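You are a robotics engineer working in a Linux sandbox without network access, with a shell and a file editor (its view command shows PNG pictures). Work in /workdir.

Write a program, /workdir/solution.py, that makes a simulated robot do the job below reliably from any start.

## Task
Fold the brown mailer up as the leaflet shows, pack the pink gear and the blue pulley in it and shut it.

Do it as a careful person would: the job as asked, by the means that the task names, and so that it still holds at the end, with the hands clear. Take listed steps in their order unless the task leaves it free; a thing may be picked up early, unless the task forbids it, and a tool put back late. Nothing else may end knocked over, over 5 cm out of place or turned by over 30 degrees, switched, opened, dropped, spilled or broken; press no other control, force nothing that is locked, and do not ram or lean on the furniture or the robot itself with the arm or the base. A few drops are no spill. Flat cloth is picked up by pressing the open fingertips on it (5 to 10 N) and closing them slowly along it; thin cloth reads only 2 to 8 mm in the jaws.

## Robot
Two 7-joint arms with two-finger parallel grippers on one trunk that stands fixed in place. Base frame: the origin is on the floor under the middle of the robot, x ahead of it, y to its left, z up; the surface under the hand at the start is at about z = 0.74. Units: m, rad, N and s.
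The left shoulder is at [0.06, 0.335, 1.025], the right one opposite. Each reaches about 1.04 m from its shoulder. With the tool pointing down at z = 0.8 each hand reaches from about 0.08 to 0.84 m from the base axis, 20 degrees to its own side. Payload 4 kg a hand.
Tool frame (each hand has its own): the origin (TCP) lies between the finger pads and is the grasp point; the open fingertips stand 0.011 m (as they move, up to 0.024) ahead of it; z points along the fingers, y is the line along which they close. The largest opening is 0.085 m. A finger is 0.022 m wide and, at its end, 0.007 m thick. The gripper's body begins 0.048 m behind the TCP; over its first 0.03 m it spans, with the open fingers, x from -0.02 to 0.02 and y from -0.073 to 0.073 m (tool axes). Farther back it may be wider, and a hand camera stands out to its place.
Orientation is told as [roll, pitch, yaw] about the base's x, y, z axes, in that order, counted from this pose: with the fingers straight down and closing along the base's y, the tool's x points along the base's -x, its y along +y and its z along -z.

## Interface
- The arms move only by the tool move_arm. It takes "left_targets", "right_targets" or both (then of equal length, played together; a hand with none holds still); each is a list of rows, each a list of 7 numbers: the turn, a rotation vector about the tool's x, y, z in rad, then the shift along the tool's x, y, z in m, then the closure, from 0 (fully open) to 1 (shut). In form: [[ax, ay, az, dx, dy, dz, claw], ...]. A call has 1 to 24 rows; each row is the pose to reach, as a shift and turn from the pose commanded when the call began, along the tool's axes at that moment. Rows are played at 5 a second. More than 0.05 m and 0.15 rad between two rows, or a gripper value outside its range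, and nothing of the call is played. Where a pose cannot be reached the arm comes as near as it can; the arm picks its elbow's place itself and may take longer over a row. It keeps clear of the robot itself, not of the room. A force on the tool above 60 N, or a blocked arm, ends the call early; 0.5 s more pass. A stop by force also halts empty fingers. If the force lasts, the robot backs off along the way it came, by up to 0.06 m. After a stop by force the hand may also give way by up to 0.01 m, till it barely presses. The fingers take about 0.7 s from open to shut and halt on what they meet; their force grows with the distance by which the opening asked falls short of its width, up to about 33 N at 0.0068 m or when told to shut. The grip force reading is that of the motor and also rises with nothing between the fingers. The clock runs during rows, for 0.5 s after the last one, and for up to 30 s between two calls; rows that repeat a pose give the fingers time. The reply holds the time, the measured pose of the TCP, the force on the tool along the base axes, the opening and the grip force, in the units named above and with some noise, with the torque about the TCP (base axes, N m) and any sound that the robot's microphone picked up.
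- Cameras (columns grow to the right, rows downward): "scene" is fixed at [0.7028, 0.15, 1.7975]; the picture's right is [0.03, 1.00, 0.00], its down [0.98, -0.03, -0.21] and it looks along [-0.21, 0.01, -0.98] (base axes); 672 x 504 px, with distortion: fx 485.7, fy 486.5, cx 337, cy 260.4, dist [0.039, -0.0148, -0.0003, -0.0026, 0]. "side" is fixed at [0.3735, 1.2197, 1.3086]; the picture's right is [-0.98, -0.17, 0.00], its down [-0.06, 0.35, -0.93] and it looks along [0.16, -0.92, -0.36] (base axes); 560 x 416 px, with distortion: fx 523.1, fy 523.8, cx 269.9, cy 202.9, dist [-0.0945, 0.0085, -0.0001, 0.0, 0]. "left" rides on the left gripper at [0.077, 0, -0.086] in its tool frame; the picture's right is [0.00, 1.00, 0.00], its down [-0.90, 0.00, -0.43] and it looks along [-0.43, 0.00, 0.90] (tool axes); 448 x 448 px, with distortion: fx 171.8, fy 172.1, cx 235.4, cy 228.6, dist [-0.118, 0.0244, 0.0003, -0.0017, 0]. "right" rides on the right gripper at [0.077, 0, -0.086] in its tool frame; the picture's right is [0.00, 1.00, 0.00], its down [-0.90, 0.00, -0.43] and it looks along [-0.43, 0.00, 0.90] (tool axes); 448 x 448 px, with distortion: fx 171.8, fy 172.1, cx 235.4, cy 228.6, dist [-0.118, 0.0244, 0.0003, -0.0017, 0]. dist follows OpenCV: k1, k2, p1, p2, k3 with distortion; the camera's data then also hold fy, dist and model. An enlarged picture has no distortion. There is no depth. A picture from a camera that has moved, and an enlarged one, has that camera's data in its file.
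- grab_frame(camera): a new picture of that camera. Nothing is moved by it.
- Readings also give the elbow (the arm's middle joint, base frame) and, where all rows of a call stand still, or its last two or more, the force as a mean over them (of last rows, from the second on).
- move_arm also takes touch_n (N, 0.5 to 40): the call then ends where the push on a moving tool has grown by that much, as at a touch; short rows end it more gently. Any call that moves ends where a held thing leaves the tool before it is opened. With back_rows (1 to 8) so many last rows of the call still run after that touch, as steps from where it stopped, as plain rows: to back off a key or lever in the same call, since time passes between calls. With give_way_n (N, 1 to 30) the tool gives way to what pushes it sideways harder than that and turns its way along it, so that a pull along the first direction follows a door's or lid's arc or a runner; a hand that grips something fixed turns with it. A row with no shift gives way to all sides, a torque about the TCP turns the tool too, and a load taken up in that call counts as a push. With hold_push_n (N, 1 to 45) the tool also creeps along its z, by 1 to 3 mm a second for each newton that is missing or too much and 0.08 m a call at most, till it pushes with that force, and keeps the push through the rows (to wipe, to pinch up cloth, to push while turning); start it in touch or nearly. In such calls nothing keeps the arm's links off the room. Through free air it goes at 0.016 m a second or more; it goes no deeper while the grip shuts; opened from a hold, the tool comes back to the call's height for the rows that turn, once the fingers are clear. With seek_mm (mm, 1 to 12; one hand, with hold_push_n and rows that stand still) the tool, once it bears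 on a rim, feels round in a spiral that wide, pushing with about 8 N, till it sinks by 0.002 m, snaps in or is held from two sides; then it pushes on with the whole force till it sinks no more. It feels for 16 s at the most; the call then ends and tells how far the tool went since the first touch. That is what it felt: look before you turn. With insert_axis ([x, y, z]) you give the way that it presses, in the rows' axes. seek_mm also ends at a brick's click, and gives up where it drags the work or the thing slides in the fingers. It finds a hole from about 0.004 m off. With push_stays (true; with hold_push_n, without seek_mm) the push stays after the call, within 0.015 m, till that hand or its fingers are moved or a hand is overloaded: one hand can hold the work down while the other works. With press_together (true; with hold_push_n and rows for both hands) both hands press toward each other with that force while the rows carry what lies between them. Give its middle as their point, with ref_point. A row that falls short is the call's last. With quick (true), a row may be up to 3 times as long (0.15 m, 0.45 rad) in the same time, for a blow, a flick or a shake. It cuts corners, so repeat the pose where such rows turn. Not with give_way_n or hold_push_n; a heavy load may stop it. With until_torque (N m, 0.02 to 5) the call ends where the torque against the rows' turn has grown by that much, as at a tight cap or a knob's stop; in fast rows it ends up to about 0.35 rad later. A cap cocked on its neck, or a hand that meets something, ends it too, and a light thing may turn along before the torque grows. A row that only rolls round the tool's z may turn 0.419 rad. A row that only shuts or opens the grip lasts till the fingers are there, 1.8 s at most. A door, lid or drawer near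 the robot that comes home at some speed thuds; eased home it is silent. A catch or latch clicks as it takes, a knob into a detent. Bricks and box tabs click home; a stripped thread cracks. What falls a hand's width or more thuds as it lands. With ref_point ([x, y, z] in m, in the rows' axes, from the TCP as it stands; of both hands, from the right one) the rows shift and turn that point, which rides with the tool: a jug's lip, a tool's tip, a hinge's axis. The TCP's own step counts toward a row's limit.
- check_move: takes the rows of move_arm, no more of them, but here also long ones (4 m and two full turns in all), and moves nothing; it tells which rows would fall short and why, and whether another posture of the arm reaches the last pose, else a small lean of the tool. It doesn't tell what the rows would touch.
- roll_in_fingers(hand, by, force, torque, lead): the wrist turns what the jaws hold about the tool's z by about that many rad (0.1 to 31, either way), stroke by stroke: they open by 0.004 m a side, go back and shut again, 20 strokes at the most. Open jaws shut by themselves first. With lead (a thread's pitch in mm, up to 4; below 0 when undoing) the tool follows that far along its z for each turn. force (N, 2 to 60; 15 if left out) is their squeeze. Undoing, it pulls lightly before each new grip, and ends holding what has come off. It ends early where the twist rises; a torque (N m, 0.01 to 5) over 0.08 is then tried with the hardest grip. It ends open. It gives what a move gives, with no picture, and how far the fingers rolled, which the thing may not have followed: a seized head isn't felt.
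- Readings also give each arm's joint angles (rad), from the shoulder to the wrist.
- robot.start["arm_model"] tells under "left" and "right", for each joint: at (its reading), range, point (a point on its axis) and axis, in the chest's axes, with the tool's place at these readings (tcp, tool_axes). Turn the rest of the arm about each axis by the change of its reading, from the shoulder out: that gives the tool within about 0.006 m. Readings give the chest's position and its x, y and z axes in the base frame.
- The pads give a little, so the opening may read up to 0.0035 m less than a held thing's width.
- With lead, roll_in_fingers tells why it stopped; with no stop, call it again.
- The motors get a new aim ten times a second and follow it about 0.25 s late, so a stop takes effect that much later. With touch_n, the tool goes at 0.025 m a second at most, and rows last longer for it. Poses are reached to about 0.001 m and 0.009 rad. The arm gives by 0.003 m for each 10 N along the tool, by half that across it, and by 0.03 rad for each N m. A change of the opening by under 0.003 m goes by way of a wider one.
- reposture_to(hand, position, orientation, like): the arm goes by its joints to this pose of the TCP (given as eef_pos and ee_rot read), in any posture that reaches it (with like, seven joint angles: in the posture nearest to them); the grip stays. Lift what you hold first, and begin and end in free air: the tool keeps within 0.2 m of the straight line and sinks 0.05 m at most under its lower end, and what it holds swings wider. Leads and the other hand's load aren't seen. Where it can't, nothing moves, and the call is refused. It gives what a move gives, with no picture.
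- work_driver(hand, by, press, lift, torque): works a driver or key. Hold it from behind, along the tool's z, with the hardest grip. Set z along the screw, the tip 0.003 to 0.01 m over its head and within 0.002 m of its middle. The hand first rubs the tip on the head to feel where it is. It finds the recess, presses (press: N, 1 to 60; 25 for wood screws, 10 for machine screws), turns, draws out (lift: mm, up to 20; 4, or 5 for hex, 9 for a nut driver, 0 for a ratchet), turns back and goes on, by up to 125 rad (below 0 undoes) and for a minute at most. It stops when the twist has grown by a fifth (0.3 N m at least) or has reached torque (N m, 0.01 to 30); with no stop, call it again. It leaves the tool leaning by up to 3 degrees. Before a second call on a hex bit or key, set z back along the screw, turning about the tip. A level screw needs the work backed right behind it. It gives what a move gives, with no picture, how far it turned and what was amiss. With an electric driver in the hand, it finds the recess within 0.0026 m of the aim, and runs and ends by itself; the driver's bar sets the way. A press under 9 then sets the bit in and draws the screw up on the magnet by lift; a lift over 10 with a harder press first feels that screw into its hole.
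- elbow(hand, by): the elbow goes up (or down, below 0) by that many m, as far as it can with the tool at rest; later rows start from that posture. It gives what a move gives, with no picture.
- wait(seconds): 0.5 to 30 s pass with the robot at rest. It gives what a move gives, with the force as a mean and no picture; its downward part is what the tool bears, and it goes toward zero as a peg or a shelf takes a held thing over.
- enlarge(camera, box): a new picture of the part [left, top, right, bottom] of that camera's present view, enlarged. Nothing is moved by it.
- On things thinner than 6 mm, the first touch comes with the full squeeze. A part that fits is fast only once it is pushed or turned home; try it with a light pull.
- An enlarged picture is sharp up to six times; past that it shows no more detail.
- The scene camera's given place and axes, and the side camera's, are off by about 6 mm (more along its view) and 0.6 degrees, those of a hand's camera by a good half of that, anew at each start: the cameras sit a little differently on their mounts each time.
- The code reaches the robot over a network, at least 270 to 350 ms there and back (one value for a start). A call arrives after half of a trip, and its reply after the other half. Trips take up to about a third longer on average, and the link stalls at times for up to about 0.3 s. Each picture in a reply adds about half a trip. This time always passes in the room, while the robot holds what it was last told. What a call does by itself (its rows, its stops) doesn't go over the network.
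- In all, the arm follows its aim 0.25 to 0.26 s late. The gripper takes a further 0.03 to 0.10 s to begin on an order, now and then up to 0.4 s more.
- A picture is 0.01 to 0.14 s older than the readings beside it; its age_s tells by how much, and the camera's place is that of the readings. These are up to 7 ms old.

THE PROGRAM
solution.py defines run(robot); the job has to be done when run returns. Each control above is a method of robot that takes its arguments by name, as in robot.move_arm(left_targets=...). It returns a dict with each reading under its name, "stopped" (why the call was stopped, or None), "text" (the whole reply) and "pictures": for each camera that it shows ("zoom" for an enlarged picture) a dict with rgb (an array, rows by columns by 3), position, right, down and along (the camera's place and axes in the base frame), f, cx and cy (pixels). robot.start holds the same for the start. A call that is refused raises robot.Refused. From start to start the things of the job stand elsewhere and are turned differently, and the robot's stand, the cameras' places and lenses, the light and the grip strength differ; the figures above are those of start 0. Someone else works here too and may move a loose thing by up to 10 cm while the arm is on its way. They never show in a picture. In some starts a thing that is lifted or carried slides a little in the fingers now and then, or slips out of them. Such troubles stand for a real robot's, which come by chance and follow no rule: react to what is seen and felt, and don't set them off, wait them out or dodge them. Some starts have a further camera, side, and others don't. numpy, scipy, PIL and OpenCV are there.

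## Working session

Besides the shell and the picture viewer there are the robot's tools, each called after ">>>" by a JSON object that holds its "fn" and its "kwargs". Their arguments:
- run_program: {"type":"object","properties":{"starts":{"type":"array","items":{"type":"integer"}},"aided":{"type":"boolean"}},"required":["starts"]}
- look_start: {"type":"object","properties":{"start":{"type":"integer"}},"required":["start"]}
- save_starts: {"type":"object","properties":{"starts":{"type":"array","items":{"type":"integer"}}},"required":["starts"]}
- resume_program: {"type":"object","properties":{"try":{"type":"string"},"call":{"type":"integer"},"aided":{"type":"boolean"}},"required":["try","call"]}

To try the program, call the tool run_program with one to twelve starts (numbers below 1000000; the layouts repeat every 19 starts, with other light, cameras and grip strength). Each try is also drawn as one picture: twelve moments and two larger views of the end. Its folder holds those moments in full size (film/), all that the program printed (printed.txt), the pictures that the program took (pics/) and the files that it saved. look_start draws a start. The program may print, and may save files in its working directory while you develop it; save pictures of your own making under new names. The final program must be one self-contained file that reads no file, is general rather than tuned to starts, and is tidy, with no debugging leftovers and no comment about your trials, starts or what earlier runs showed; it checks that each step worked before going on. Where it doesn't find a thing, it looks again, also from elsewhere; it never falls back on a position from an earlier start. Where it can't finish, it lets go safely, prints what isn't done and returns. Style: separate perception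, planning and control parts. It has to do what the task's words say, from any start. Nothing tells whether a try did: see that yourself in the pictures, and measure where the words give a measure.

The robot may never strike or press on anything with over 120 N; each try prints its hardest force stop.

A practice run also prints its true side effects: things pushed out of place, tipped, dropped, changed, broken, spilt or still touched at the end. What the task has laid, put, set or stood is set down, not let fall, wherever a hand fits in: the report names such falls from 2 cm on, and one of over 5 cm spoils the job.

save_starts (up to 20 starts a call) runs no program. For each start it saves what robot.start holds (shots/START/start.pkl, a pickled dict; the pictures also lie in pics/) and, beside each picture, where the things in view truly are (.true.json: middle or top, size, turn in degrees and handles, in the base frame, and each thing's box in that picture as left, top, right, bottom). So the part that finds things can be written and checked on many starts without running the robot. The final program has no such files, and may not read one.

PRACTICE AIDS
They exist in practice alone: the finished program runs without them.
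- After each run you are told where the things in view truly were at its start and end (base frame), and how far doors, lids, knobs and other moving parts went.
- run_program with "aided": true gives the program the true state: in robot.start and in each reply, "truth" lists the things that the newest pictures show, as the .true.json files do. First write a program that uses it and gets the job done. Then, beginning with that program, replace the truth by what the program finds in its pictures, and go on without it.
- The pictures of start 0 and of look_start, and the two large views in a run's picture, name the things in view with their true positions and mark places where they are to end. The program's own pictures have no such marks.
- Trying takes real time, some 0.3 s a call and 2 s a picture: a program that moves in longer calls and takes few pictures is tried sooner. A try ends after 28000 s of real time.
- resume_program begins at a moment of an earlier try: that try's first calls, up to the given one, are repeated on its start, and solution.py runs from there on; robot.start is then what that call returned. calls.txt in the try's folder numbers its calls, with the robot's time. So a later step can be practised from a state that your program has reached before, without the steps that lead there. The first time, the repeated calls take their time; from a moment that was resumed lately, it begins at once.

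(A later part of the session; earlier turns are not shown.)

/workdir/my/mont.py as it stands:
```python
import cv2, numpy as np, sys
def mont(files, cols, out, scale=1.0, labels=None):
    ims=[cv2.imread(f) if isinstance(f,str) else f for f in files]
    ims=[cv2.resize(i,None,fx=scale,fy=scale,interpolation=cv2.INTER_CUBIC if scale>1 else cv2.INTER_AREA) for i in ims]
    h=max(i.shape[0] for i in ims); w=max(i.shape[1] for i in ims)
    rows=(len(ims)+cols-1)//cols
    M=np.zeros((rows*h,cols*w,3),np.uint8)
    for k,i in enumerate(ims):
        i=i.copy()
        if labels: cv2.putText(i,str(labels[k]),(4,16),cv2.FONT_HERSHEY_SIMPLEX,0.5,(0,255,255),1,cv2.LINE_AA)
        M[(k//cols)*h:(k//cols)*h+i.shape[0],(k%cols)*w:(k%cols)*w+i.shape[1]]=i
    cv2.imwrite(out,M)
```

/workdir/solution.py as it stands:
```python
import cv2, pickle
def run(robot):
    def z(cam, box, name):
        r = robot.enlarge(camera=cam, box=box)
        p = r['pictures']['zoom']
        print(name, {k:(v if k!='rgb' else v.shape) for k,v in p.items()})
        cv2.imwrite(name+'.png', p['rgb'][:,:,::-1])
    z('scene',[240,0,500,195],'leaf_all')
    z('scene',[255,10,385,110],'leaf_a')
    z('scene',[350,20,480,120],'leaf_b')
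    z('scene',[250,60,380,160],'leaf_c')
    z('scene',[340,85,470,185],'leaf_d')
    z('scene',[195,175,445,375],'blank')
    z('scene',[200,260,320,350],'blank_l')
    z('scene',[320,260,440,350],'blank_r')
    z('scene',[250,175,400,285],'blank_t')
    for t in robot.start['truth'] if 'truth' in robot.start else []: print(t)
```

>>> {"fn": "run_program", "kwargs": {"starts": [1], "aided": true}}

```text
start 1: the program ran to its end; ended at 5 s after 9 calls; force stops 0; side effects: none; picture: runs/002_start1/film.png
truly, at the start (base frame, m): brown mailer middle [0.442, -0.028, 0.741], turned -79.0 degrees; pink gear middle [0.668, 0.164, 0.748], turned -8.0 degrees; brown mailer inside top [0.446, -0.027, 0.743], turned -79.0 degrees; blue pulley middle [0.696, -0.239, 0.748], turned 82.0 degrees; brown mailer left back ear middle [0.5, 0.094, 0.741], turned to 0.0 degrees (shut 90.0, open 0.0); brown mailer left lid wing middle [0.581, 0.102, 0.741], turned to 0.0 degrees (shut 90.0, open 0.0); brown mailer left wall top middle [0.412, 0.122, 0.741], turned to -0.0 degrees (shut 90.0, open 0.0); brown mailer left inner wall middle [0.405, 0.154, 0.741], turned to -0.0 degrees (shut 90.0, open 0.0); brown mailer left outer wall middle [0.418, 0.089, 0.741], turned to -0.0 degrees (shut 90.0, open 0.0); brown mailer back wall middle [0.522, -0.011, 0.741], turned to -0.0 degrees (shut 90.0, open 0.0); brown mailer lid middle [0.601, 0.005, 0.741], turned to -0.0 degrees (shut 90.0, open 0.0); heat sink middle [0.48, 0.335, 0.746], turned -93.0 degrees; brown mailer right inner wall middle [0.479, -0.21, 0.741], turned to -0.0 degrees (shut 90.0, open 0.0); brown mailer right wall top middle [0.472, -0.177, 0.741], turned to -0.0 degrees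 (shut 90.0, open 0.0); brown mailer left front ear middle [0.342, 0.062, 0.741], turned to -0.0 degrees (shut 90.0, open 0.0); heat sink middle [0.42, 0.335, 0.746], turned -85.0 degrees
truly, at the end (base frame, m): brown mailer middle [0.442, -0.028, 0.741], turned -79.0 degrees; pink gear middle [0.668, 0.164, 0.748], turned -8.0 degrees; brown mailer inside top [0.446, -0.027, 0.743], turned -79.0 degrees; blue pulley middle [0.696, -0.239, 0.748], turned 82.0 degrees; brown mailer left back ear middle [0.5, 0.094, 0.741], turned to 0.0 degrees (shut 90.0, open 0.0); brown mailer left lid wing middle [0.581, 0.102, 0.741], turned to 0.0 degrees (shut 90.0, open 0.0); brown mailer left wall top middle [0.412, 0.122, 0.741], turned to -0.0 degrees (shut 90.0, open 0.0); brown mailer left inner wall middle [0.405, 0.154, 0.741], turned to -0.0 degrees (shut 90.0, open 0.0); brown mailer left outer wall middle [0.418, 0.089, 0.741], turned to -0.0 degrees (shut 90.0, open 0.0); brown mailer back wall middle [0.522, -0.011, 0.741], turned to -0.0 degrees (shut 90.0, open 0.0); brown mailer lid middle [0.601, 0.005, 0.741], turned to -0.0 degrees (shut 90.0, open 0.0); heat sink middle [0.48, 0.335, 0.746], turned -93.0 degrees; brown mailer right inner wall middle [0.479, -0.21, 0.741], turned to -0.0 degrees (shut 90.0, open 0.0); brown mailer right wall top middle [0.472, -0.177, 0.741], turned to -0.0 degrees (shut 90.0, open 0.0); brown mailer left front ear middle [0.342, 0.062, 0.741], turned to -0.0 degrees (shut 90.0, open 0.0); heat sink middle [0.42, 0.335, 0.746], turned -85.0 degrees
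truly, parts that move: brown mailer left back ear turns from 90 (shut) to 0 (open) degrees: 0 at the start, 0 to 0 on the way, 0 at the end; brown mailer left lid wing turns from 90 (shut) to 0 (open) degrees: 0 at the start, 0 to 0 on the way, 0 at the end; brown mailer left wall top turns from 90 (shut) to 0 (open) degrees: -0 at the start, -0 to -0 on the way, -0 at the end; brown mailer left inner wall turns from 90 (shut) to 0 (open) degrees: -0 at the start, -0 to -0 on the way, -0 at the end; brown mailer left outer wall turns from 90 (shut) to 0 (open) degrees: -0 at the start, -0 to -0 on the way, -0 at the end; brown mailer back wall turns from 90 (shut) to 0 (open) degrees: -0 at the start, -0 to -0 on the way, -0 at the end; brown mailer lid turns from 90 (shut) to 0 (open) degrees: -0 at the start, -0 to -0 on the way, -0 at the end; brown mailer right inner wall turns from 90 (shut) to 0 (open) degrees: -0 at the start, -0 to -0 on the way, -0 at the end
.132, 0.076], 'yaw': -79.0}
{'name': 'blue pulley', 'centre': [0.696, -0.239, 0.748], 'size': [0.046, 0.046, 0.017], 'yaw': 82.0, 'tilt': 0, 'foot_top_z': [0.74, 0.757]}
{'name': 'brown mailer left back ear', 'centre': [0.5, 0.094, 0.741], 'handles': [[0.492, 0.11, 0.741]], 'moves': 'turns', 'axis': [0.98, 0.2, 0.0], 'pivot': [0.506, 0.072, 0.741], 'now': 0.0, 'shut_open': [90.0, 0.0]}
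{'name': 'brown mailer left lid wing', 'centre': [0.581, 0.102, 0.741], 'handles': [[0.587, 0.125, 0.741]], 'moves': 'turns', 'axis': [0.98, 0.2, 0.0], 'pivot': [0.584, 0.08, 0.741], 'now': 0.0, 'shut_open': [90.0, 0.0]}
{'name': 'brown mailer left wall top', 'centre': [0.412, 0.122, 0.741], 'moves': 'turns', 'axis': [0.98, 0.2, 0.0], 'pivot': [0.412, 0.119, 0.741], 'now': -0.0, 'shut_open': [90.0, 0.0]}
{'name': 'brown mailer left inner wall', 'centre': [0.405, 0.154, 0.741], 'handles': [[0.401, 0.176, 0.741]], 'moves': 'turns', 'axis': [0.98, 0.2, 0.0], 'pivot': [0.411, 0.125, 0.741], 'now': -0.0, 'shut_open': [90.0, 0.0]}
{'name': 'brown mailer left outer wall', 'centre': [0.418, 0.089, 0.741], 'moves': 'turns', 'axis': [0.98, 0.2, 0.0], 'pivot': [0.424, 0.059, 0.741], 'now': -0.0, 'shut_open': [90.0, 0.0]}
{'name': 'brown mailer back wall', 'centre': [0.522, -0.011, 0.741], 'moves': 'turns', 'axis': [0.2, -0.98, 0.0], 'pivot': [0.492, -0.017, 0.741], 'now': -0.0, 'shut_open': [90.0, 0.0]}
{'name': 'brown mailer lid', 'centre': [0.601, 0.005, 0.741], 'moves': 'turns', 'axis': [0.2, -0.98, 0.0], 'pivot': [0.552, -0.005, 0.741], 'now': -0.0, 'shut_open': [90.0, 0.0]}
{'name': 'heat sink', 'centre': [0.48, 0.335, 0.746], 'size': [0.009, 0.014, 0.012], 'yaw': -93.0, 'tilt': 0, 'foot_top_z': [0.74, 0.752]}
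{'name': 'brown mailer right inner wall', 'centre': [0.479, -0.21, 0.741], 'handles': [[0.483, -0.232, 0.741]], 'moves': 'turns', 'axis': [-0.98, -0.2, 0.0], 'pivot': [0.473, -0.181, 0.741], 'now': -0.0, 'shut_open': [90.0, 0.0]}
{'name': 'brown mailer right wall top', 'centre': [0.472, -0.177, 0.741], 'moves': 'turns', 'axis': [-0.98, -0.2, 0.0], 'pivot': [0.471, -0.174, 0.741], 'now': -0.0, 'shut_open': [90.0, 0.0]}
{'name': 'brown mailer left front ear', 'centre': [0.342, 0.062, 0.741], 'handles': [[0.342, 0.079, 0.741]], 'moves': 'turns', 'axis': [0.98, 0.2, 0.0], 'pivot': [0.344, 0.039, 0.741], 'now': -0.0, 'shut_open': [90.0, 0.0]}
{'name': 'heat sink', 'centre': [0.42, 0.335, 0.746], 'size': [0.009, 0.014, 0.012], 'yaw': -85.0, 'tilt': 0, 'foot_top_z': [0.74, 0.752]}
```

```bash
cd /workdir; ls -R runs/002_start1; head -c 1500 runs/002_start1/printed.txt; cat runs/002_start1/calls.txt
```

```text
runs/002_start1:
blank.png
blank_l.png
blank_r.png
blank_t.png
calls.txt
film
film.png
leaf_a.png
leaf_all.png
leaf_b.png
leaf_c.png
leaf_d.png
pics
printed.txt
solution.py

runs/002_start1/film:
00_0s.png
01_0s.png
02_0s.png
03_0s.png
04_0s.png
05_0s.png
06_5s.png
07_5s.png
08_5s.png
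09_5s.png
10_5s.png
11_5s.png

runs/002_start1/pics:
000_left.json
000_left.png
000_right.json
000_right.png
000_scene.json
000_scene.png
000_side.json
000_side.png
001_zoom.json
001_zoom.png
002_zoom.json
002_zoom.png
003_zoom.json
003_zoom.png
004_zoom.json
004_zoom.png
005_zoom.json
005_zoom.png
006_zoom.json
006_zoom.png
007_zoom.json
007_zoom.png
008_zoom.json
008_zoom.png
009_zoom.json
009_zoom.png
leaf_all {'position': array([ 0.3435, -0.0937,  1.72  ]), 'right': array([ 0.2538, -0.9672,  0.    ]), 'down': array([-0.9461, -0.2483, -0.2079]), 'along': array([ 0.2011,  0.0528, -0.9782]), 'f': 1265.0, 'cx': 250.3, 'cy': 669.3, 'age_s': 0.093, 'rgb': (506, 672, 3)}
leaf_a {'position': array([ 0.3435, -0.0937,  1.72  ]), 'right': array([ 0.2538, -0.9672,  0.    ]), 'down': array([-0.9461, -0.2483, -0.2079]), 'along': array([ 0.2011,  0.0528, -0.9782]), 'f': 2507.4, 'cx': 421.7, 'cy': 1272.3, 'age_s': 0.077, 'rgb': (506, 672, 3)}
leaf_b {'position': array([ 0.3435, -0.0937,  1.72  ]), 'right': array([ 0.2538, -0.9672,  0.    ]), 'down': array([-0.9461, -0.2483, -0.2079]), 'along': array([ 0.2011,  0.0528, -0.9782]), 'f': 2505.3, 'cx': -63.5, 'cy': 1221.3, 'age_s': 0.095, 'rgb': (506, 672, 3)}
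leaf_c {'position': array([ 0.3435, -0.0937,  1.72  ]), 'right': array([ 0.2538, -0.9672,  0.    ]), 'down': array([-0.9461, -0.2483, -0.2079]), 'along': array([ 0.2011,  0.0528, -0.9782]), 'f': 2492.9, 'cx': 447.2, 'cy': 1015.3, 'age_s': 0.089, 'rgb': (506, 672, 3)}
leaf_d {'position': array([ 0.3435, -0.0937,  1.72  ]), 'right': array([ 0.2538, -0.9672,  0.    ]), 'down': array([-0.9461, -0.2483, -0.2079]), 'along': array([ 0.2011,  0.0528, -0.9782]), 'f': 2490.8, 'cx': -10.7, 'cy': 888.9, 'age_s': 0.097, 'rgb': (506, 672, 3)}
blank {'position': array([ 0.3435, -0.0937,  1.72  ]), 'right': array([ 0.2538, -0.9672,  0.    ]), 'down': array([-0.9461, -0.2483, -0.2079]), 'along': array([1 0.2 s enlarge
2 0.7 s enlarge
3 1.3 s enlarge
4 1.8 s enlarge
5 2.3 s enlarge
6 2.8 s enlarge
7 3.4 s enlarge
8 3.9 s enlarge
9 4.4 s enlarge
```

```bash
cd /workdir; python3 -c "
import sys; sys.path.insert(0,'my')
from mont import *
d='runs/002_start1/'
mont([d+f'leaf_{c}.png' for c in 'abcd'],2,'my/m1.png',1.2)
mont([d+f'blank{c}.png' for c in ['','_t','_l','_r']],2,'my/m2.png',1.2)
"
```

```text
(no output)
```

View /workdir/my/m1.png

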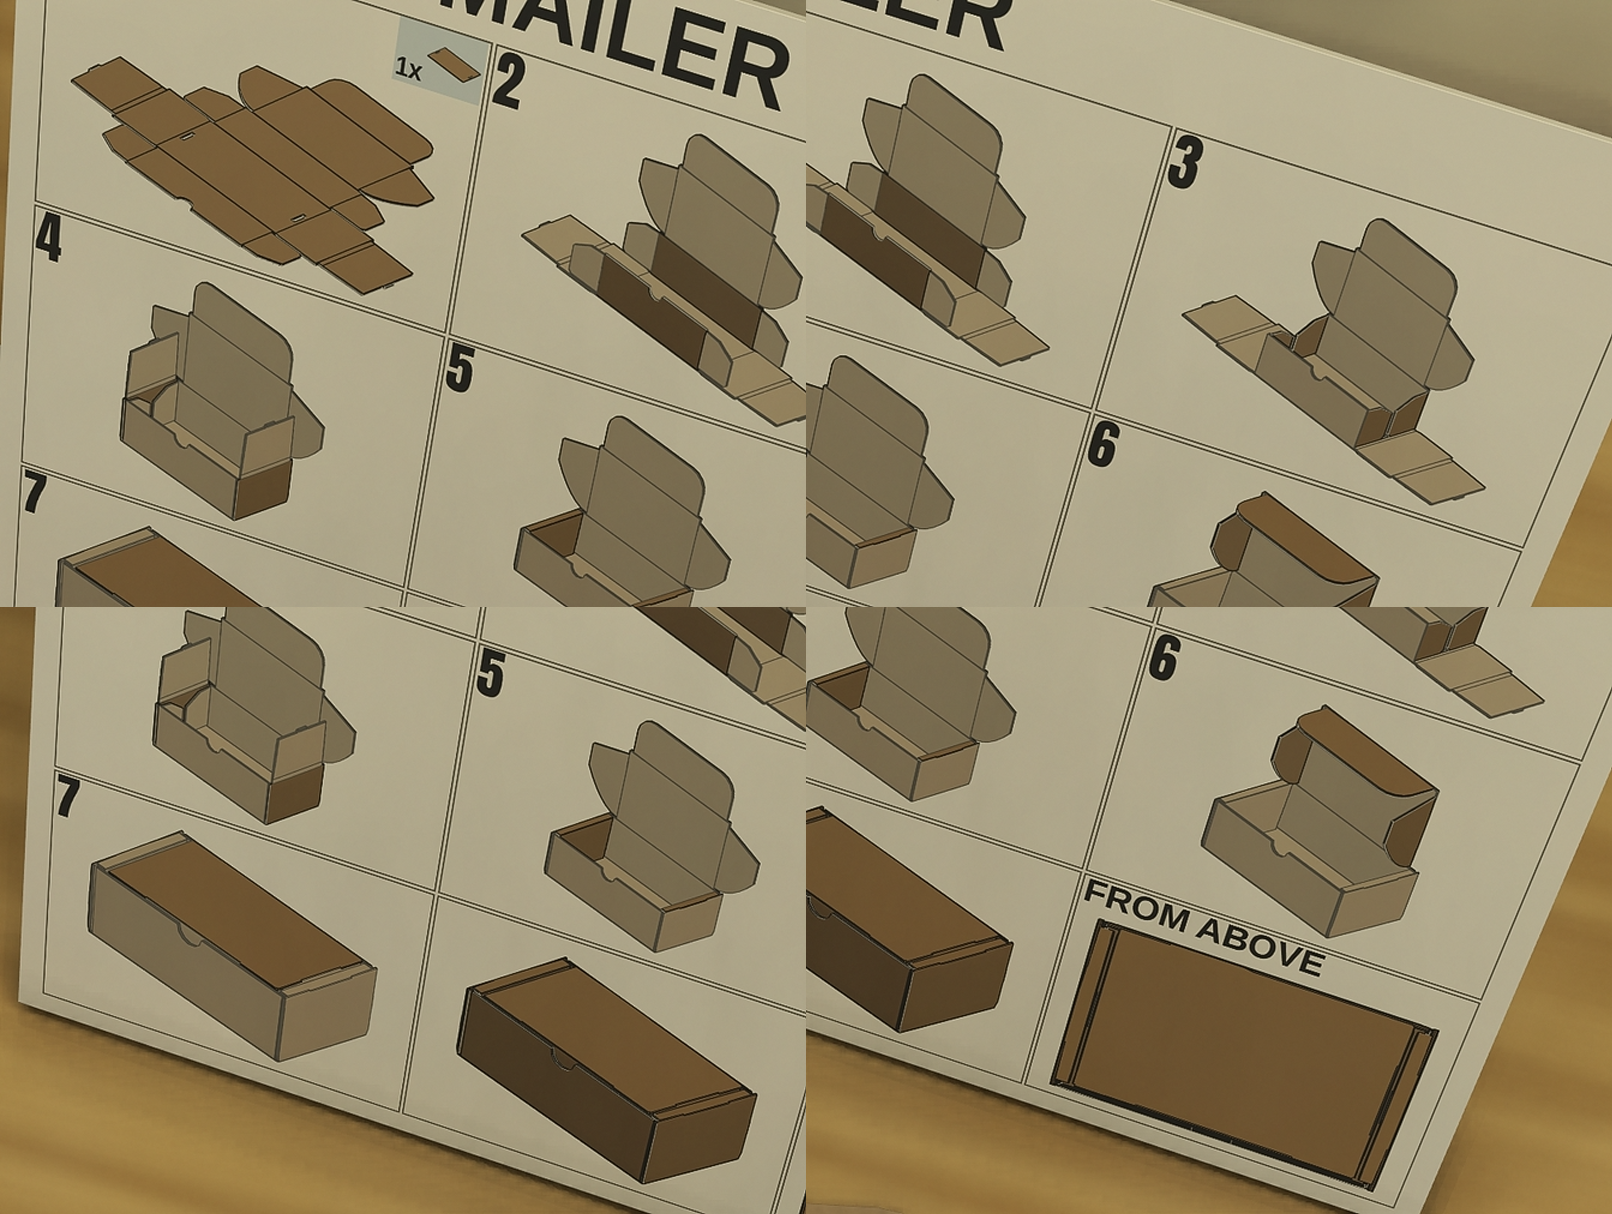

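View /workdir/my/m2.png

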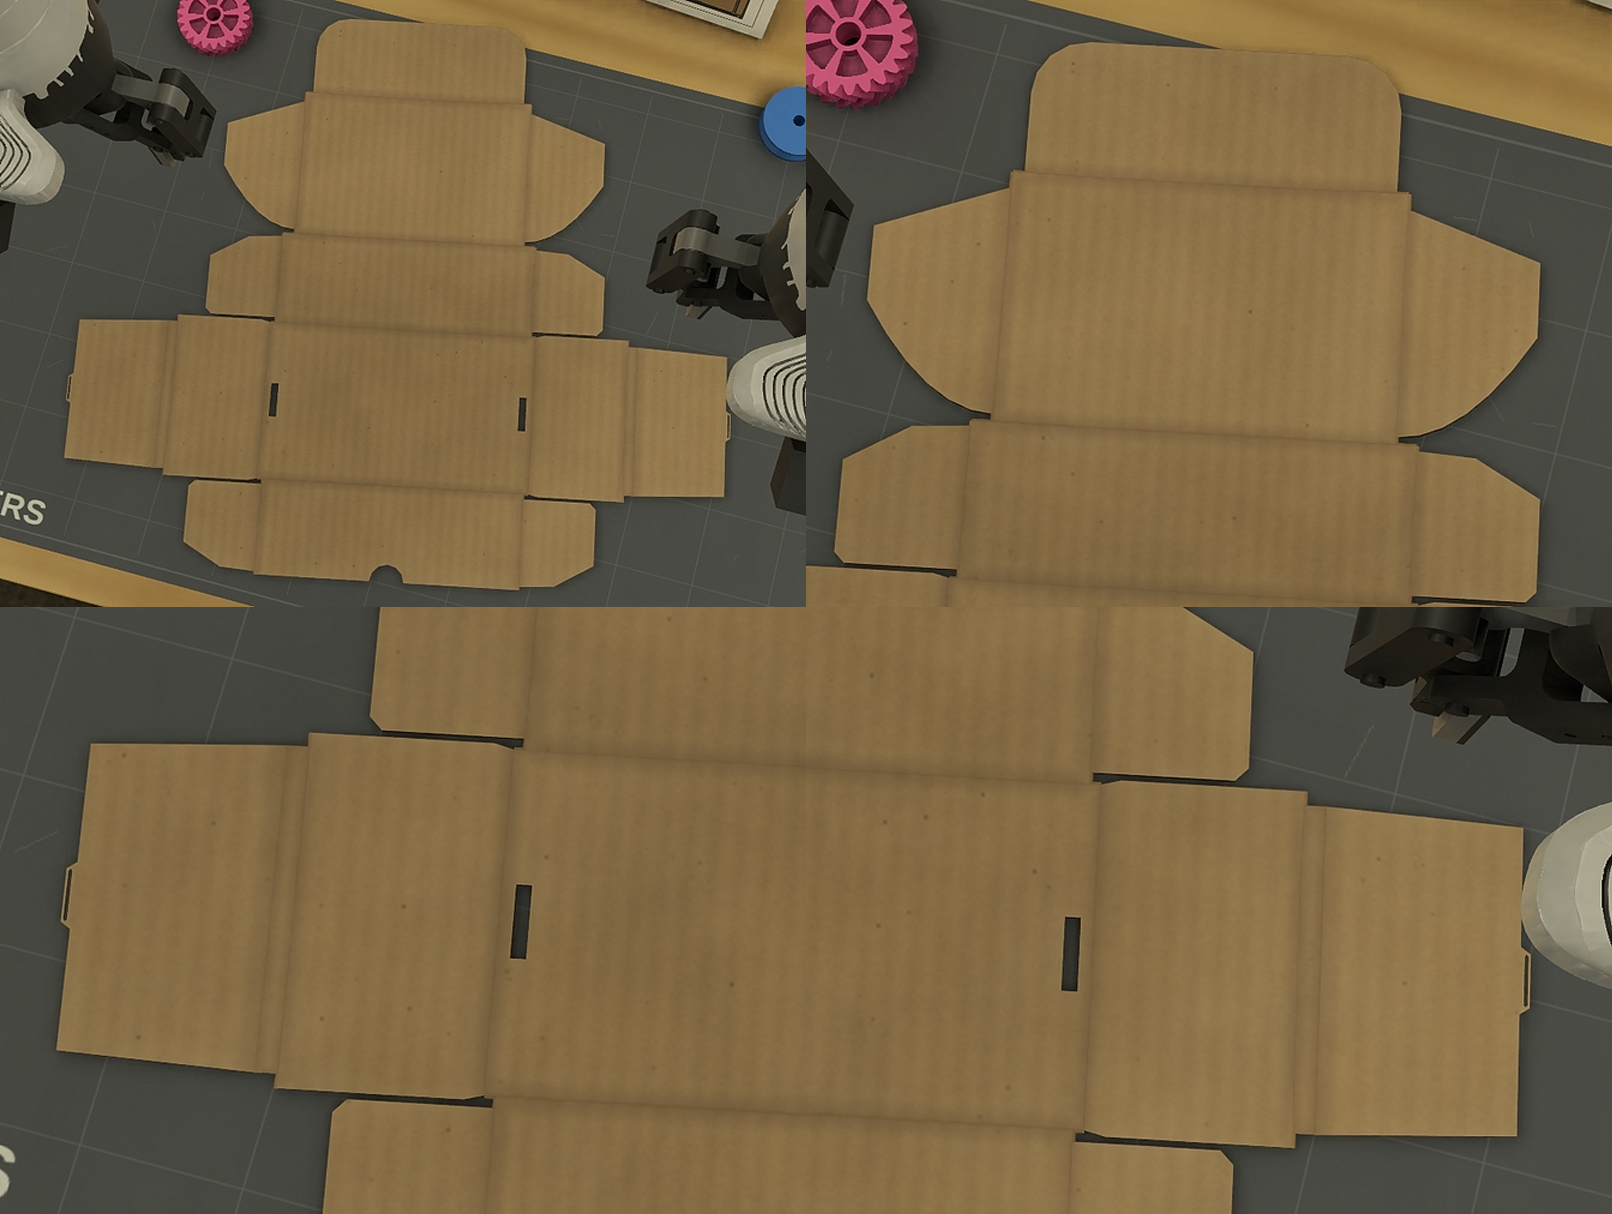

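```bash
cd /workdir; cat > my/geo.py <<'E'
import json, numpy as np, glob, collections
D=collections.defaultdict(lambda: collections.defaultdict(list))
others=collections.Counter()
for i in range(19):
    T={}
    for f in glob.glob(f'shots/{i}/pics/*.true.json'):
        for t in json.load(open(f))['things']: T[t['name']]=t
    m=T['brown mailer']; c=np.array(m['centre']); 
    # refine yaw from the far parts
    a=np.radians(m['yaw'])
    R=np.array([[np.cos(a),-np.sin(a),0],[np.sin(a),np.cos(a),0],[0,0,1]])
    for n,t in T.items():
        if n.startswith('brown mailer '):
            for k in ('centre','pivot','top'):
                if k in t: D[n][k].append(R.T@(np.array(t[k])-c))
            if 'handles' in t: D[n]['handle'].append(R.T@(np.array(t['handles'][0])-c))
            if 'axis' in t: D[n]['axis'].append(R.T@np.array(t['axis'])/1000)
        else: others[n]+=1
for n in sorted(D):
    print(n[13:], ' | '.join(f"{k} {np.round(np.mean(v,0)*1000,1)} n={len(v)}" for k,v in D[n].items()))
print(others)
E
python3 my/geo.py; python3 -c "
import pickle,numpy as np
for i in range(19):
    d=pickle.load(open(f'/workdir/shots/{i}/start.pkl','rb'))
    print(i,d['left_eef_pos'],d['right_eef_pos'],d['left_ee_rot'],d['chest position'],list(d['pictures']),d['pictures']['scene']['position'],d['pictures']['scene']['f'],d['pictures']['left']['f'])
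"
```

```text
back wall centre [-0.1 81.9  0. ] n=9 | pivot [-0.  51.2  0. ] n=9 | axis [1. 0. 0.] n=9
front wall centre [  0.1 -81.9   0. ] n=7 | pivot [  0.1 -51.7   0. ] n=7 | axis [-1.  0.  0.] n=7
inside top [0.1 4.  2. ] n=19
left back ear centre [-107.5   80.5    0. ] n=14 | pivot [-84.9  82.5   0. ] n=14 | handle [-124.5   76.4    0. ] n=14 | axis [-0.  1.  0.] n=14
left front ear centre [-107.5  -80.4    0. ] n=6 | pivot [-85.  -82.7   0. ] n=6 | handle [-124.5  -76.6    0. ] n=6 | axis [0. 1. 0.] n=6
left inner wall centre [-185.9   -0.     0. ] n=10 | pivot [-156.1   -0.2    0. ] n=10 | handle [-208.3   -0.     0. ] n=10 | axis [0. 1. 0.] n=10
left lid wing centre [-99.2 162.2   0. ] n=14 | pivot [-77.1 160.5   0. ] n=14 | handle [-121.1  172.2    0. ] n=14 | axis [-0.  1.  0.] n=14
left outer wall centre [-118.9   -0.3    0. ] n=13 | pivot [-88.2  -0.2   0. ] n=13 | axis [0. 1. 0.] n=13
left wall top centre [-1.527e+02 -1.000e-01  0.000e+00] n=11 | pivot [-149.5   -0.2    0. ] n=11 | axis [0. 1. 0.] n=11
lid centre [  0.  162.2   0. ] n=11 | pivot [ -0.  112.5   0. ] n=11 | axis [ 1. -0.  0.] n=11
right back ear centre [107.7  80.1   0. ] n=12 | pivot [85.2 82.4  0. ] n=12 | handle [124.6  76.3   0. ] n=12 | axis [-0. -1.  0.] n=12
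right front ear centre [107.4 -80.7   0. ] n=11 | pivot [ 84.9 -83.    0. ] n=11 | handle [124.5 -77.2   0. ] n=11 | axis [-0. -1.  0.] n=11
right inner wall centre [186.   -0.2   0. ] n=14 | pivot [ 1.562e+02 -1.000e-01  0.000e+00] n=14 | handle [ 2.082e+02 -2.000e-01  0.000e+00] n=14 | axis [-0. -1.  0.] n=14
right lid wing centre [ 99.7 162.3   0. ] n=10 | pivot [ 77.4 160.5   0. ] n=10 | handle [121.5 172.1   0. ] n=10 | axis [-0. -1.  0.] n=10
right outer wall centre [118.9  -0.3   0. ] n=12 | pivot [88.3 -0.3  0. ] n=12 | axis [-0. -1.  0.] n=12
right wall top centre [ 1.529e+02 -1.000e-01  0.000e+00] n=14 | pivot [ 1.494e+02 -1.000e-01  0.000e+00] n=14 | axis [-0. -1.  0.] n=14
tuck flap centre [  0.3 239.1   0. ] n=8 | pivot [  0.3 212.1   0. ] n=8 | handle [  0.5 258.2   0. ] n=8 | axis [ 1. -0.  0.] n=8
Counter({'brown mailer': 19, 'pink gear': 19, 'blue pulley': 19, 'refill coil': 11, 'heat sink': 11, 'humidity meter': 9, 'desiccant pod': 4, 'wireless module': 2, 'cooling fan': 1, 'fan bracket': 1, 'leaflet': 1, 'spool hub': 1})
0 [0.4275, 0.1696, 1.0716] [0.5059, -0.1974, 1.0471] [0.0, 0.0, 0.0] [0.0, -0.0001, 1.0249] ['scene', 'right', 'left', 'side'] [0.7028 0.15   1.7975] 485.7 171.8
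1 [0.5214, 0.153, 0.9773] [0.4995, -0.2144, 1.0453] [0.0, -0.002, 0.0] [-0.0001, -0.0001, 1.0248] ['scene', 'right', 'left', 'side'] [ 0.3435 -0.0937  1.72  ] 488.0 171.8
2 [0.5025, 0.2067, 1.0557] [0.4803, -0.2543, 1.0074] [0.0, 0.0, 0.0] [-0.0001, 0.0001, 1.0248] ['scene', 'right', 'left', 'side'] [ 0.3871 -0.0042  1.7367] 426.2 171.8
3 [0.5224, 0.1496, 1.0201] [0.456, -0.2961, 1.0432] [0.001, 0.0, 0.0] [0.0, -0.0001, 1.0246] ['scene', 'right', 'left', 'side'] [ 0.1795 -0.0858  1.7775] 525.9 171.8
4 [0.4799, 0.2546, 1.067] [0.4339, -0.1518, 1.0649] [0.0, 0.0, 0.0] [0.0001, -0.0001, 1.0247] ['scene', 'right', 'left', 'side'] [ 0.0814 -0.0921  1.7249] 429.1 171.8
5 [0.4332, 0.154, 1.0615] [0.5358, -0.3605, 0.997] [0.0, 0.0, 0.0] [-0.0001, -0.0001, 1.0249] ['scene', 'right', 'left', 'side'] [ 0.2222 -0.1018  1.757 ] 567.6 171.8
6 [0.5048, 0.2012, 0.9835] [0.4962, -0.2214, 1.0054] [0.0, 0.0, 0.0] [0.0002, 0.0, 1.0249] ['scene', 'right', 'left', 'side'] [ 0.2328 -0.0556  1.7151] 577.5 171.8
7 [0.505, 0.2013, 1.0473] [0.4401, -0.1328, 1.0773] [-0.002, -0.002, 0.002] [-0.0, 0.0001, 1.0247] ['scene', 'right', 'left', 'side'] [ 0.2756 -0.107   2.1222] 682.3 171.8
8 [0.5041, 0.203, 0.992] [0.4871, -0.306, 1.0132] [0.0, 0.001, 0.0] [0.0, 0.0001, 1.0247] ['scene', 'right', 'left', 'side'] [0.3199 0.0544 1.7451] 454.9 171.8
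9 [0.5444, 0.3118, 0.9846] [0.5146, -0.1739, 1.0013] [0.0, 0.0, 0.002] [0.0001, -0.0002, 1.0248] ['scene', 'right', 'left', 'side'] [0.3641 0.2259 1.792 ] 335.8 171.8
10 [0.3133, 0.5703, 1.0471] [0.4872, -0.2414, 1.0338] [0.0, 0.0, 0.0] [0.0001, -0.0, 1.0248] ['scene', 'right', 'left', 'side'] [0.5005 0.1353 1.93  ] 453.6 171.8
11 [0.5262, 0.1357, 1.0236] [0.4852, -0.2447, 0.9984] [0.0, 0.0, 0.0] [0.0001, 0.0, 1.0249] ['scene', 'right', 'left', 'side'] [ 0.1164 -0.0325  1.6551] 603.8 171.8
12 [0.4516, 0.086, 1.0665] [0.5018, -0.3763, 0.9843] [0.0, 0.0, 0.0] [0.0001, 0.0, 1.0248] ['scene', 'right', 'left', 'side'] [ 0.0677 -0.0341  2.0084] 682.3 171.8
13 [0.5167, 0.1677, 1.0215] [0.4723, -0.2684, 1.0054] [0.0, 0.0, 0.0] [0.0002, 0.0, 1.0248] ['scene', 'right', 'left', 'side'] [ 0.2084 -0.0909  1.756 ] 549.5 171.8
14 [0.4969, 0.2198, 1.0118] [0.5315, -0.2801, 0.9868] [0.0, 0.0, 0.0] [0.0001, 0.0, 1.0249] ['scene', 'right', 'left', 'side'] [ 0.2299 -0.0767  1.7534] 548.2 171.8
15 [0.3751, 0.0257, 1.022] [0.5284, -0.3554, 1.0177] [0.0, 0.0, 0.0] [0.0001, -0.0001, 1.025] ['scene', 'right', 'left', 'side'] [ 0.3132 -0.1742  1.8093] 652.3 171.8
16 [0.5234, 0.1456, 0.9967] [0.476, -0.2624, 1.0608] [0.0, 0.0, 0.0] [-0.0001, 0.0002, 1.0246] ['scene', 'right', 'left', 'side'] [ 0.2956 -0.14    1.8056] 535.3 171.8
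17 [0.4538, 0.0742, 1.0761] [0.5509, -0.4233, 0.9799] [0.0, 0.0, 0.0] [0.0001, 0.0001, 1.0248] ['scene', 'right', 'left', 'side'] [-0.0307  0.0178  2.0984] 682.3 171.8
18 [0.4445, 0.1172, 1.0445] [0.4862, -0.2431, 1.0382] [0.0, 0.0, 0.002] [0.0001, -0.0001, 1.0248] ['scene', 'right', 'left', 'side'] [ 0.283  -0.0564  1.774 ] 557.1 171.8
```

```bash
cd /workdir; cat > my/lib0.py <<'E'
import numpy as np, cv2, pickle
from scipy.spatial.transform import Rotation as Rot, Slerp
np.set_printoptions(precision=4, suppress=True, linewidth=160)
R0 = np.diag([-1.0, 1.0, -1.0])
_log = []
def log(*a):
    with open('log.txt', 'a') as f: print(*a, file=f)
def rz(a): return Rot.from_euler('z', a).as_matrix()
def ry(a): return Rot.from_euler('y', a).as_matrix()
def rx(a): return Rot.from_euler('x', a).as_matrix()
rad = np.radians
def rpy2R(r): return Rot.from_euler('xyz', r).as_matrix() @ R0
class Bot:
    def __init__(s, robot):
        s.r = robot; s.last = robot.start; s.truth = {}; s.cmd = {}; s.claw = {}; s.n = 0
        s.take(robot.start)
        for h in ('left', 'right'):
            s.sync(h); s.claw[h] = float(np.clip(1 - s.last[h + '_opening'] / 0.085, 0, 1))
            if s.claw[h] > 0.93: s.claw[h] = 1.0
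            if s.claw[h] < 0.02: s.claw[h] = 0.0
    def take(s, rep):
        if 'left_eef_pos' in rep: s.last = rep
        for t in rep.get('truth', []) or []:
            s.truth[t['name']] = t
        s.pics = rep.get('pictures')
        return rep
    def meas(s, h): return np.array(s.last[h + '_eef_pos']), rpy2R(s.last[h + '_ee_rot'])
    def sync(s, h): s.cmd[h] = s.meas(h)
    def F(s, h): return np.array(s.last[h + '_force'])
    def play(s, paths, **kw):
        """paths: hand -> list of (p, R, claw)"""
        n = max(len(v) for v in paths.values())
        paths = {h: v + [v[-1]] * (n - len(v)) for h, v in paths.items()}
        for i in range(0, n, 24):
            args = {}
            for h, v in paths.items():
                p0, Q0 = s.cmd[h]
                args[h + '_targets'] = [[*map(float, Rot.from_matrix(Q0.T @ R).as_rotvec()), *map(float, Q0.T @ (p - p0)), float(c)] for p, R, c in v[i:i + 24]]
            rep = s.take(s.r.move_arm(**args, **kw)); s.n += 1
            for h, v in paths.items():
                p, R, c = v[i:i + 24][-1]; s.cmd[h] = (p, R); s.claw[h] = c
            if rep['stopped'] or 'hold_push_n' in kw or 'give_way_n' in kw:
                for h in paths: s.cmd[h] = (s.meas(h)[0], s.cmd[h][1] if np.linalg.norm(Rot.from_matrix(s.cmd[h][1].T @ s.meas(h)[1]).as_rotvec()) < 0.03 else s.meas(h)[1])
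            if rep['stopped']:
                log('  stopped:', rep['stopped']); break
        return rep
    def line(s, h, way, step=0.04, turn=0.14):
        out = []; p0, Q0 = s.cmd[h]; c0 = s.claw[h]
        for w in way:
            p, R, c = (list(w) + [None, None])[:3]
            p = p0 if p is None else np.array(p, float); R = Q0 if R is None else R; c = c0 if c is None else c
            rv = Rot.from_matrix(Q0.T @ R).as_rotvec()
            n = int(max(1, np.ceil(np.linalg.norm(p - p0) / step), np.ceil(np.linalg.norm(rv) / turn)))
            for k in range(1, n + 1):
                out.append((p0 + (p - p0) * k / n, Q0 @ Rot.from_rotvec(rv * k / n).as_matrix(), c))
            p0, Q0, c0 = p, R, c
        return out
    def go(s, step=0.04, turn=0.14, opts=None, **ways):
        return s.play({h: s.line(h, w, step, turn) for h, w in ways.items()}, **(opts or {}))
    def state(s, tag=''):
        for h in ('left', 'right'):
            p, R = s.meas(h)
            log(f'{tag} n{s.n} t{s.last["time_s"]} {h[0]} p{p} err{np.round((p - s.cmd[h][0])*1000,1)} rot{np.round(np.degrees(s.last[h+"_ee_rot"]),1)} F{s.F(h)} op{s.last[h+"_opening"]}')
    def angles(s):
        return ' '.join(f"{''.join(w[0] for w in n.split()[2:])}={t['now']}" for n, t in sorted(s.truth.items()) if 'now' in t and n.startswith('brown'))
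    def zoom(s, cam, P, half, name):
        c = s.r.start['pictures'][cam] if cam in ('scene', 'side') and cam in (s.r.start.get('pictures') or {}) else s.take(s.r.grab_frame(camera=cam))['pictures'][cam]
        d = np.array(P) - c['position']; z = d @ c['along']
        u, v = c['cx'] + c['f'] * (d @ c['right']) / z, c['cy'] + c['f'] * (d @ c['down']) / z
        r = c['f'] * half / z; H, W = c['rgb'].shape[:2]
        box = [int(max(0, u - r)), int(max(0, v - r * .75)), int(min(W, u + r)), int(min(H, v + r * .75))]
        rep = s.take(s.r.enlarge(camera=cam, box=box)); s.n += 1
        cv2.imwrite(name + '.png', rep['pictures']['zoom']['rgb'][:, :, ::-1])
        return rep['pictures']['zoom']
E
cat > my/e1.py <<'E'
import time
def run(robot):
    b = Bot(robot)
    m = b.truth['brown mailer']; c = np.array(m['centre']); c[2] = 0.74; M = rz(rad(-78.7))
    W = lambda x, y, z: c + M @ np.array([x, y, z]) / 1000
    Rd = rz(rad(11.3)) @ R0
    t=time.time()
    rep=b.go(left=[(W(-50, 0, 150), Rd, 1)], right=[(W(180, -150, 150), Rd, 1)])
    log(rep['text']); log(list(rep.keys())); log(list((rep.get('pictures') or {}).keys())); log('real',time.time()-t)
    b.state('above')
    b.zoom('side', W(-50,0,200), 0.14, 'g1')
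    b.go(left=[(W(-50, 0, 40),)]); b.state('low')
    rep=b.go(left=[(W(-50, 0, 15),)], step=0.003, opts=dict(touch_n=2)); b.state('touch'); log(rep['text'])
    rep=b.play({'left':[(*b.cmd['left'],1)]*4}, hold_push_n=10, push_stays=True); b.state('push'); log(rep['text'])
    b.zoom('side', W(-50,0,40), 0.08, 'g2')
    b.go(right=[(W(70, -125, 100),),(W(70, -125, 40),)]); b.state('r low')
    rep=b.go(right=[(W(70, -125, 15),)], step=0.003, opts=dict(touch_n=2)); b.state('r touch')
    b.go(right=[(b.cmd['right'][0]+[0,0,0.0005],)]); b.state('r up')
    b.go(right=[(b.cmd['right'][0]+[0,0,0.0005],)]); b.state('r up')
    b.zoom('side', W(70,-125,20), 0.08, 'g3')
    b.zoom('scene', W(0,0,20), 0.25, 'g4')
    log('real',time.time()-t)
E
cat my/lib0.py my/e1.py > solution.py
```

```text
(no output)
```

>>> {"fn": "run_program", "kwargs": {"starts": [1], "aided": true}}

```text
start 1: the program ran to its end; ended at 16 s after 12 calls; force stops 0; side effects: mailer is still touched; picture: runs/003_start1/film.png
truly, at the start (base frame, m): brown mailer middle [0.442, -0.028, 0.741], turned -79.0 degrees; pink gear middle [0.668, 0.164, 0.748], turned -8.0 degrees; brown mailer inside top [0.446, -0.027, 0.743], turned -79.0 degrees; blue pulley middle [0.696, -0.239, 0.748], turned 82.0 degrees; brown mailer left back ear middle [0.5, 0.094, 0.741], turned to 0.0 degrees (shut 90.0, open 0.0); brown mailer left lid wing middle [0.581, 0.102, 0.741], turned to 0.0 degrees (shut 90.0, open 0.0); brown mailer left wall top middle [0.412, 0.122, 0.741], turned to -0.0 degrees (shut 90.0, open 0.0); brown mailer left inner wall middle [0.405, 0.154, 0.741], turned to -0.0 degrees (shut 90.0, open 0.0); brown mailer left outer wall middle [0.418, 0.089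, 0.741], turned to -0.0 degrees (shut 90.0, open 0.0); brown mailer back wall middle [0.522, -0.011, 0.741], turned to -0.0 degrees (shut 90.0, open 0.0); brown mailer lid middle [0.601, 0.005, 0.741], turned to -0.0 degrees (shut 90.0, open 0.0); heat sink middle [0.48, 0.335, 0.746], turned -93.0 degrees; brown mailer right inner wall middle [0.479, -0.21, 0.741], turned to -0.0 degrees (shut 90.0, open 0.0); brown mailer right wall top middle [0.472, -0.177, 0.741], turned to -0.0 degrees (shut 90.0, open 0.0); brown mailer left front ear middle [0.342, 0.062, 0.741], turned to -0.0 degrees (shut 90.0, open 0.0); heat sink middle [0.42, 0.335, 0.746], turned -85.0 degrees
truly, at the end (base frame, m): brown mailer middle [0.442, -0.028, 0.741], turned -79.0 degrees; pink gear middle [0.668, 0.164, 0.748], turned -8.0 degrees; brown mailer inside top [0.446, -0.027, 0.743], turned -79.0 degrees; blue pulley middle [0.696, -0.239, 0.748], turned 82.0 degrees; brown mailer right front ear middle [0.384, -0.149, 0.742], turned to 0.0 degrees (shut 90.0, open 0.0); brown mailer left outer wall middle [0.418, 0.089, 0.741], turned to 0.0 degrees (shut 90.0, open 0.0); brown mailer front wall middle [0.362, -0.044, 0.741], turned to 0.0 degrees (shut 90.0, open 0.0); brown mailer back wall middle [0.522, -0.011, 0.741], turned to 0.0 degrees (shut 90.0, open 0.0); brown mailer left front ear middle [0.342, 0.062, 0.742], turned to 0.0 degrees (shut 90.0, open 0.0); brown mailer left back ear middle [0.5, 0.094, 0.741], turned to 0.0 degrees (shut 90.0, open 0.0); brown mailer left wall top middle [0.412, 0.122, 0.742], turned to -0.0 degrees (shut 90.0, open 0.0); brown mailer left inner wall middle [0.405, 0.154, 0.742], turned to -0.0 degrees (shut 90.0, open 0.0); brown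 mailer right outer wall middle [0.466, -0.144, 0.741], turned to 0.0 degrees (shut 90.0, open 0.0); brown mailer right wall top middle [0.472, -0.178, 0.742], turned to -0.0 degrees (shut 90.0, open 0.0); brown mailer left lid wing middle [0.582, 0.102, 0.741], turned to 0.0 degrees (shut 90.0, open 0.0); brown mailer lid middle [0.601, 0.004, 0.742], turned to -0.0 degrees (shut 90.0, open 0.0)
truly, parts that move: brown mailer left back ear turns from 90 (shut) to 0 (open) degrees: 0 at the start, 0 to 0 on the way, 0 at the end; brown mailer left lid wing turns from 90 (shut) to 0 (open) degrees: 0 at the start, 0 to 0 on the way, 0 at the end; brown mailer left wall top turns from 90 (shut) to 0 (open) degrees: -0 at the start, -0 to -0 on the way, -0 at the end; brown mailer left inner wall turns from 90 (shut) to 0 (open) degrees: -0 at the start, -0 to -0 on the way, -0 at the end; brown mailer left outer wall turns from 90 (shut) to 0 (open) degrees: -0 at the start, -0 to -0 on the way, 0 at the end; brown mailer back wall turns from 90 (shut) to 0 (open) degrees: -0 at the start, -0 to -0 on the way, 0 at the end; brown mailer lid turns from 90 (shut) to 0 (open) degrees: -0 at the start, -0 to -0 on the way, -0 at the end; brown mailer right inner wall turns from 90 (shut) to 0 (open) degrees: -0 at the start, -0 to -0 on the way, -0 at the end
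```

```bash
cd /workdir; d=runs/003_start1; cat $d/log.txt | cut -c1-400; ls $d/pics | tr '\n' ' '; python3 -c "
import sys; sys.path.insert(0,'my')
from mont import *
d='$d/'
mont([d+f'g{c}.png' for c in '1234'],2,'my/m1.png',1.0)
"
```

```text
time_s: 2.1
left_eef_pos: [0.4313, 0.0171, 0.8906]
left_ee_rot: [-0.002, 0.0, 0.195]
left_force: [0.6, -1.1, 0.5]
left_torque: [-0.02, 0.02, -0.02]
left_opening: 0.0001
left_gripper_force: 29.9
left_joint angles: [0.307, 0.665, -0.637, 1.592, 0.44, 1.033, 1.874]
left_elbow: [0.3077, 0.2627, 1.3608]
right_eef_pos: [0.3294, -0.2322, 0.8945]
right_ee_rot: [-0.003, -0.004, 0.199]
right_force: [0.5, 0.3, -0.1]
right_torque: [0.01, -0.04, 0.03]
right_opening: 0.0002
right_gripper_force: 28.3
right_joint angles: [-0.503, 0.363, -1.061, 2.206, 0.452, 0.805, 2.485]
right_elbow: [0.1825, -0.4057, 1.4218]
left joints allow a turn about the tool's z of: [1.745, -6.283]
right joints allow a turn about the tool's z of: [6.109, -1.745]
chest position: [-0.0001, -0.0001, 1.0248]
chest axes: [[1.0, -0.0001, 0.0], [0.0001, 1.0, 0.0], [0.0, 0.0, 1.0]]
['stopped', 'text', 'time_s', 'left_eef_pos', 'left_ee_rot', 'left_force', 'left_torque', 'left_opening', 'left_gripper_force', 'left_joint angles', 'left_elbow', 'right_eef_pos', 'right_ee_rot', 'right_force', 'right_torque', 'right_opening', 'right_gripper_force', 'right_joint angles', 'right_elbow', "left joints allow a turn about the tool's z of", "right joints allow a turn about the tool's z 
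[]
real 1.5060803890228271
above n1 t2.1 l p[0.4313 0.0171 0.8906] err[-0.9 -3.9  0.6] rot[-0.1  0.  11.2] F[ 0.6 -1.1  0.5] op0.0001
above n1 t2.1 r p[ 0.3294 -0.2322  0.8945] err[-0.8  1.7  4.5] rot[-0.2 -0.2 11.4] F[ 0.5  0.3 -0.1] op0.0002
low n3 t4.1 l p[0.4309 0.0179 0.7807] err[-1.3 -3.1  0.7] rot[-0.1  0.  11.2] F[ 0.1 -0.4  0.1] op0.0001
low n3 t4.1 r p[ 0.3296 -0.232   0.8944] err[-0.6  1.9  4.4] rot[-0.2 -0.1 11.4] F[ 0.1 -0.5 -0.1] op0.0002
  stopped: stopped in row 7 (left hand): the force on the tool changed by as much as was asked; the commanded pose now lies on the row's line, as far along as the tool got
touch n4 t6.3 l p[0.4314 0.0219 0.7668] err[0. 0. 0.] rot[-0.1  0.  11.2] F[-0.4  0.9  1.1] op0.0001
touch n4 t6.3 r p[ 0.3296 -0.232   0.8944] err[-0.6  1.9  4.4] rot[-0.2 -0.1 11.4] F[-0.9 -0.6 -1.5] op0.0002
time_s: 6.3
left_eef_pos: [0.4314, 0.0219, 0.7668]
left_ee_rot: [-0.002, 0.0, 0.195]
left_force: [-0.4, 0.9, 1.1]
left_torque: [-0.01, -0.01, -0.01]
left_opening: 0.0001
left_gripper_force: 28.3
left_joint angles: [0.367, 0.848, -0.52, 1.712, 0.583, 0.74, 1.765]
left_elbow: [0.3542, 0.2229, 1.3063]
right_eef_pos: [0.3296, -0.232, 0.8944]
right_ee_rot: [-0.003, -0.002, 0.199]
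right_force: [-0.9, -0.6, -1.5]
right_torque: [-0.01, -0.01, 0.01]
right_opening: 0.0002
right_gripper_force: 27.9
right_joint angles: [-0.501, 0.365, -1.061, 2.204, 0.452, 0.806, 2.485]
right_elbow: [0.1811, -0.4058, 1.4181]
left joints allow a turn about the tool's z of: [1.745, -6.283]
chest position: [-0.0001, -0.0001, 1.0248]
chest axes: [[1.0, 0.0, 0.0], [0.0, 1.0, 0.0], [0.0, 0.0, 1.0]]
stopped in row 7 (left hand): the force on the tool changed by as much as was asked; the commanded pose now lies on the row's line, as far along as the tool got
push n5 t7.9 l p[0.4314 0.0219 0.7666] err[0. 0. 0.] rot[-0.1 -0.1 11.2] F[-2.3  2.3  9.5] op0.0001
push n5 t7.9 r p[ 0.3295 -0.232   0.8945] err[-0.7  1.9  4.5] rot[-0.2 -0.1 11.4] F[-0.1 -0.6 -0.4] op0.0002
time_s: 7.9
left_eef_pos: [0.4314, 0.0219, 0.7666]
left_ee_rot: [-0.002, -0.002, 0.195]
left_force: [-2.3, 2.3, 9.5]
left_mean force: [-2.43, 1.72, 9.21]
left_still pressing with: 10
left_torque: [0.04, 0.07, 0.0]
left_opening: 0.0001
left_gripper_force: 28.0
left_joint angles: [0.368, 0.848, -0.518, 1.712, 0.585, 0.74, 1.763]
left_elbow: [0.3549, 0.2215, 1.3046]
right_eef_pos: [0.3295, -0.232, 0.8945]
right_ee_rot: [-0.003, -0.002, 0.199]
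right_force: [-0.1, -0.6, -0.4]
right_mean force: [-0.16, 0.07, -0.12]
right_torque: [-0.04, -0.01, 0.01]
right_opening: 0.0002
right_gripper_force: 27.8
right_joint angles: [-0.501, 0.365, -1.061, 2.204, 0.452, 0.806, 2.485]
right_elbow: [0.1811, -0.4058, 1.4181]
left joints allow a turn about the tool's z of: [1.745, -6.283]
chest position: [-0.0003, -0.0001, 1.0248]
chest axes: [[1.0, 0.0, 0.0002], [0.0, 1.0, 0.0], [-0.0002, 0.0, 1.0]]
r low n7 t10.6 l p[0.4315 0.0219 0.7666] err[0.1 0.  0. ] rot[-0.1 -0.1 11.2] F[-1.6  2.3 10.5] op0.0001
r low n7 t10.6 r p[ 0.3352 -0.12    0.7843] err[2.1 1.1 4.3] rot[-0.2  0.  11.4] F[-0.6  0.5 -0.4] op0.0002
  stopped: stopped in row 9 (right hand): the force on the tool changed by as much as was asked; the commanded pose now lies on the row's line, as far along as the tool got
r touch n8 t13.3 l p[0.4315 0.0218 0.7666] err[ 0.1 -0.1  0. ] rot[-0.1 -0.1 11.2] F[-1.3  1.6  9.9] op0.0001
r touch n8 t13.3 r p[ 0.3323 -0.1205  0.7637] err[0. 0. 0.] rot[-0.2  0.  11.4] F[-0.4 -0.6  0.5] op0.0002
r up n9 t14.3 l p[0.4315 0.0218 0.7666] err[ 0.1 -0.1  0. ] rot[-0.1 -0.1 11.2] F[-2.   1.5  9.8] op0.0001
r up n9 t14.3 r p[ 0.3325 -0.1203  0.7649] err[0.2 0.2 0.7] rot[-0.2 -0.1 11.4] F[-0.5  0.2  0.3] op0.0002
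r up n10 t15.3 l p[0.4315 0.0218 0.7666] err[ 0.1 -0.1  0. ] rot[-0.1 -0.1 11.2] F[-2.2  1.8 10.3] op0.0001
r up n10 t15.3 r p[ 0.3322 -0.1193  0.7662] err[-0.1  1.2  1.5] rot[-0.2 -0.1 11.4] F[-0.4  1.1  0. ] op0.0002
real 23.88098120689392
000_left.json 000_left.png 000_right.json 000_right.png 000_scene.json 000_scene.png 000_side.json 000_side.png 002_zoom.json 002_zoom.png 007_zoom.json 007_zoom.png 013_zoom.json 013_zoom.png 014_zoom.json 014_zoom.png 
```

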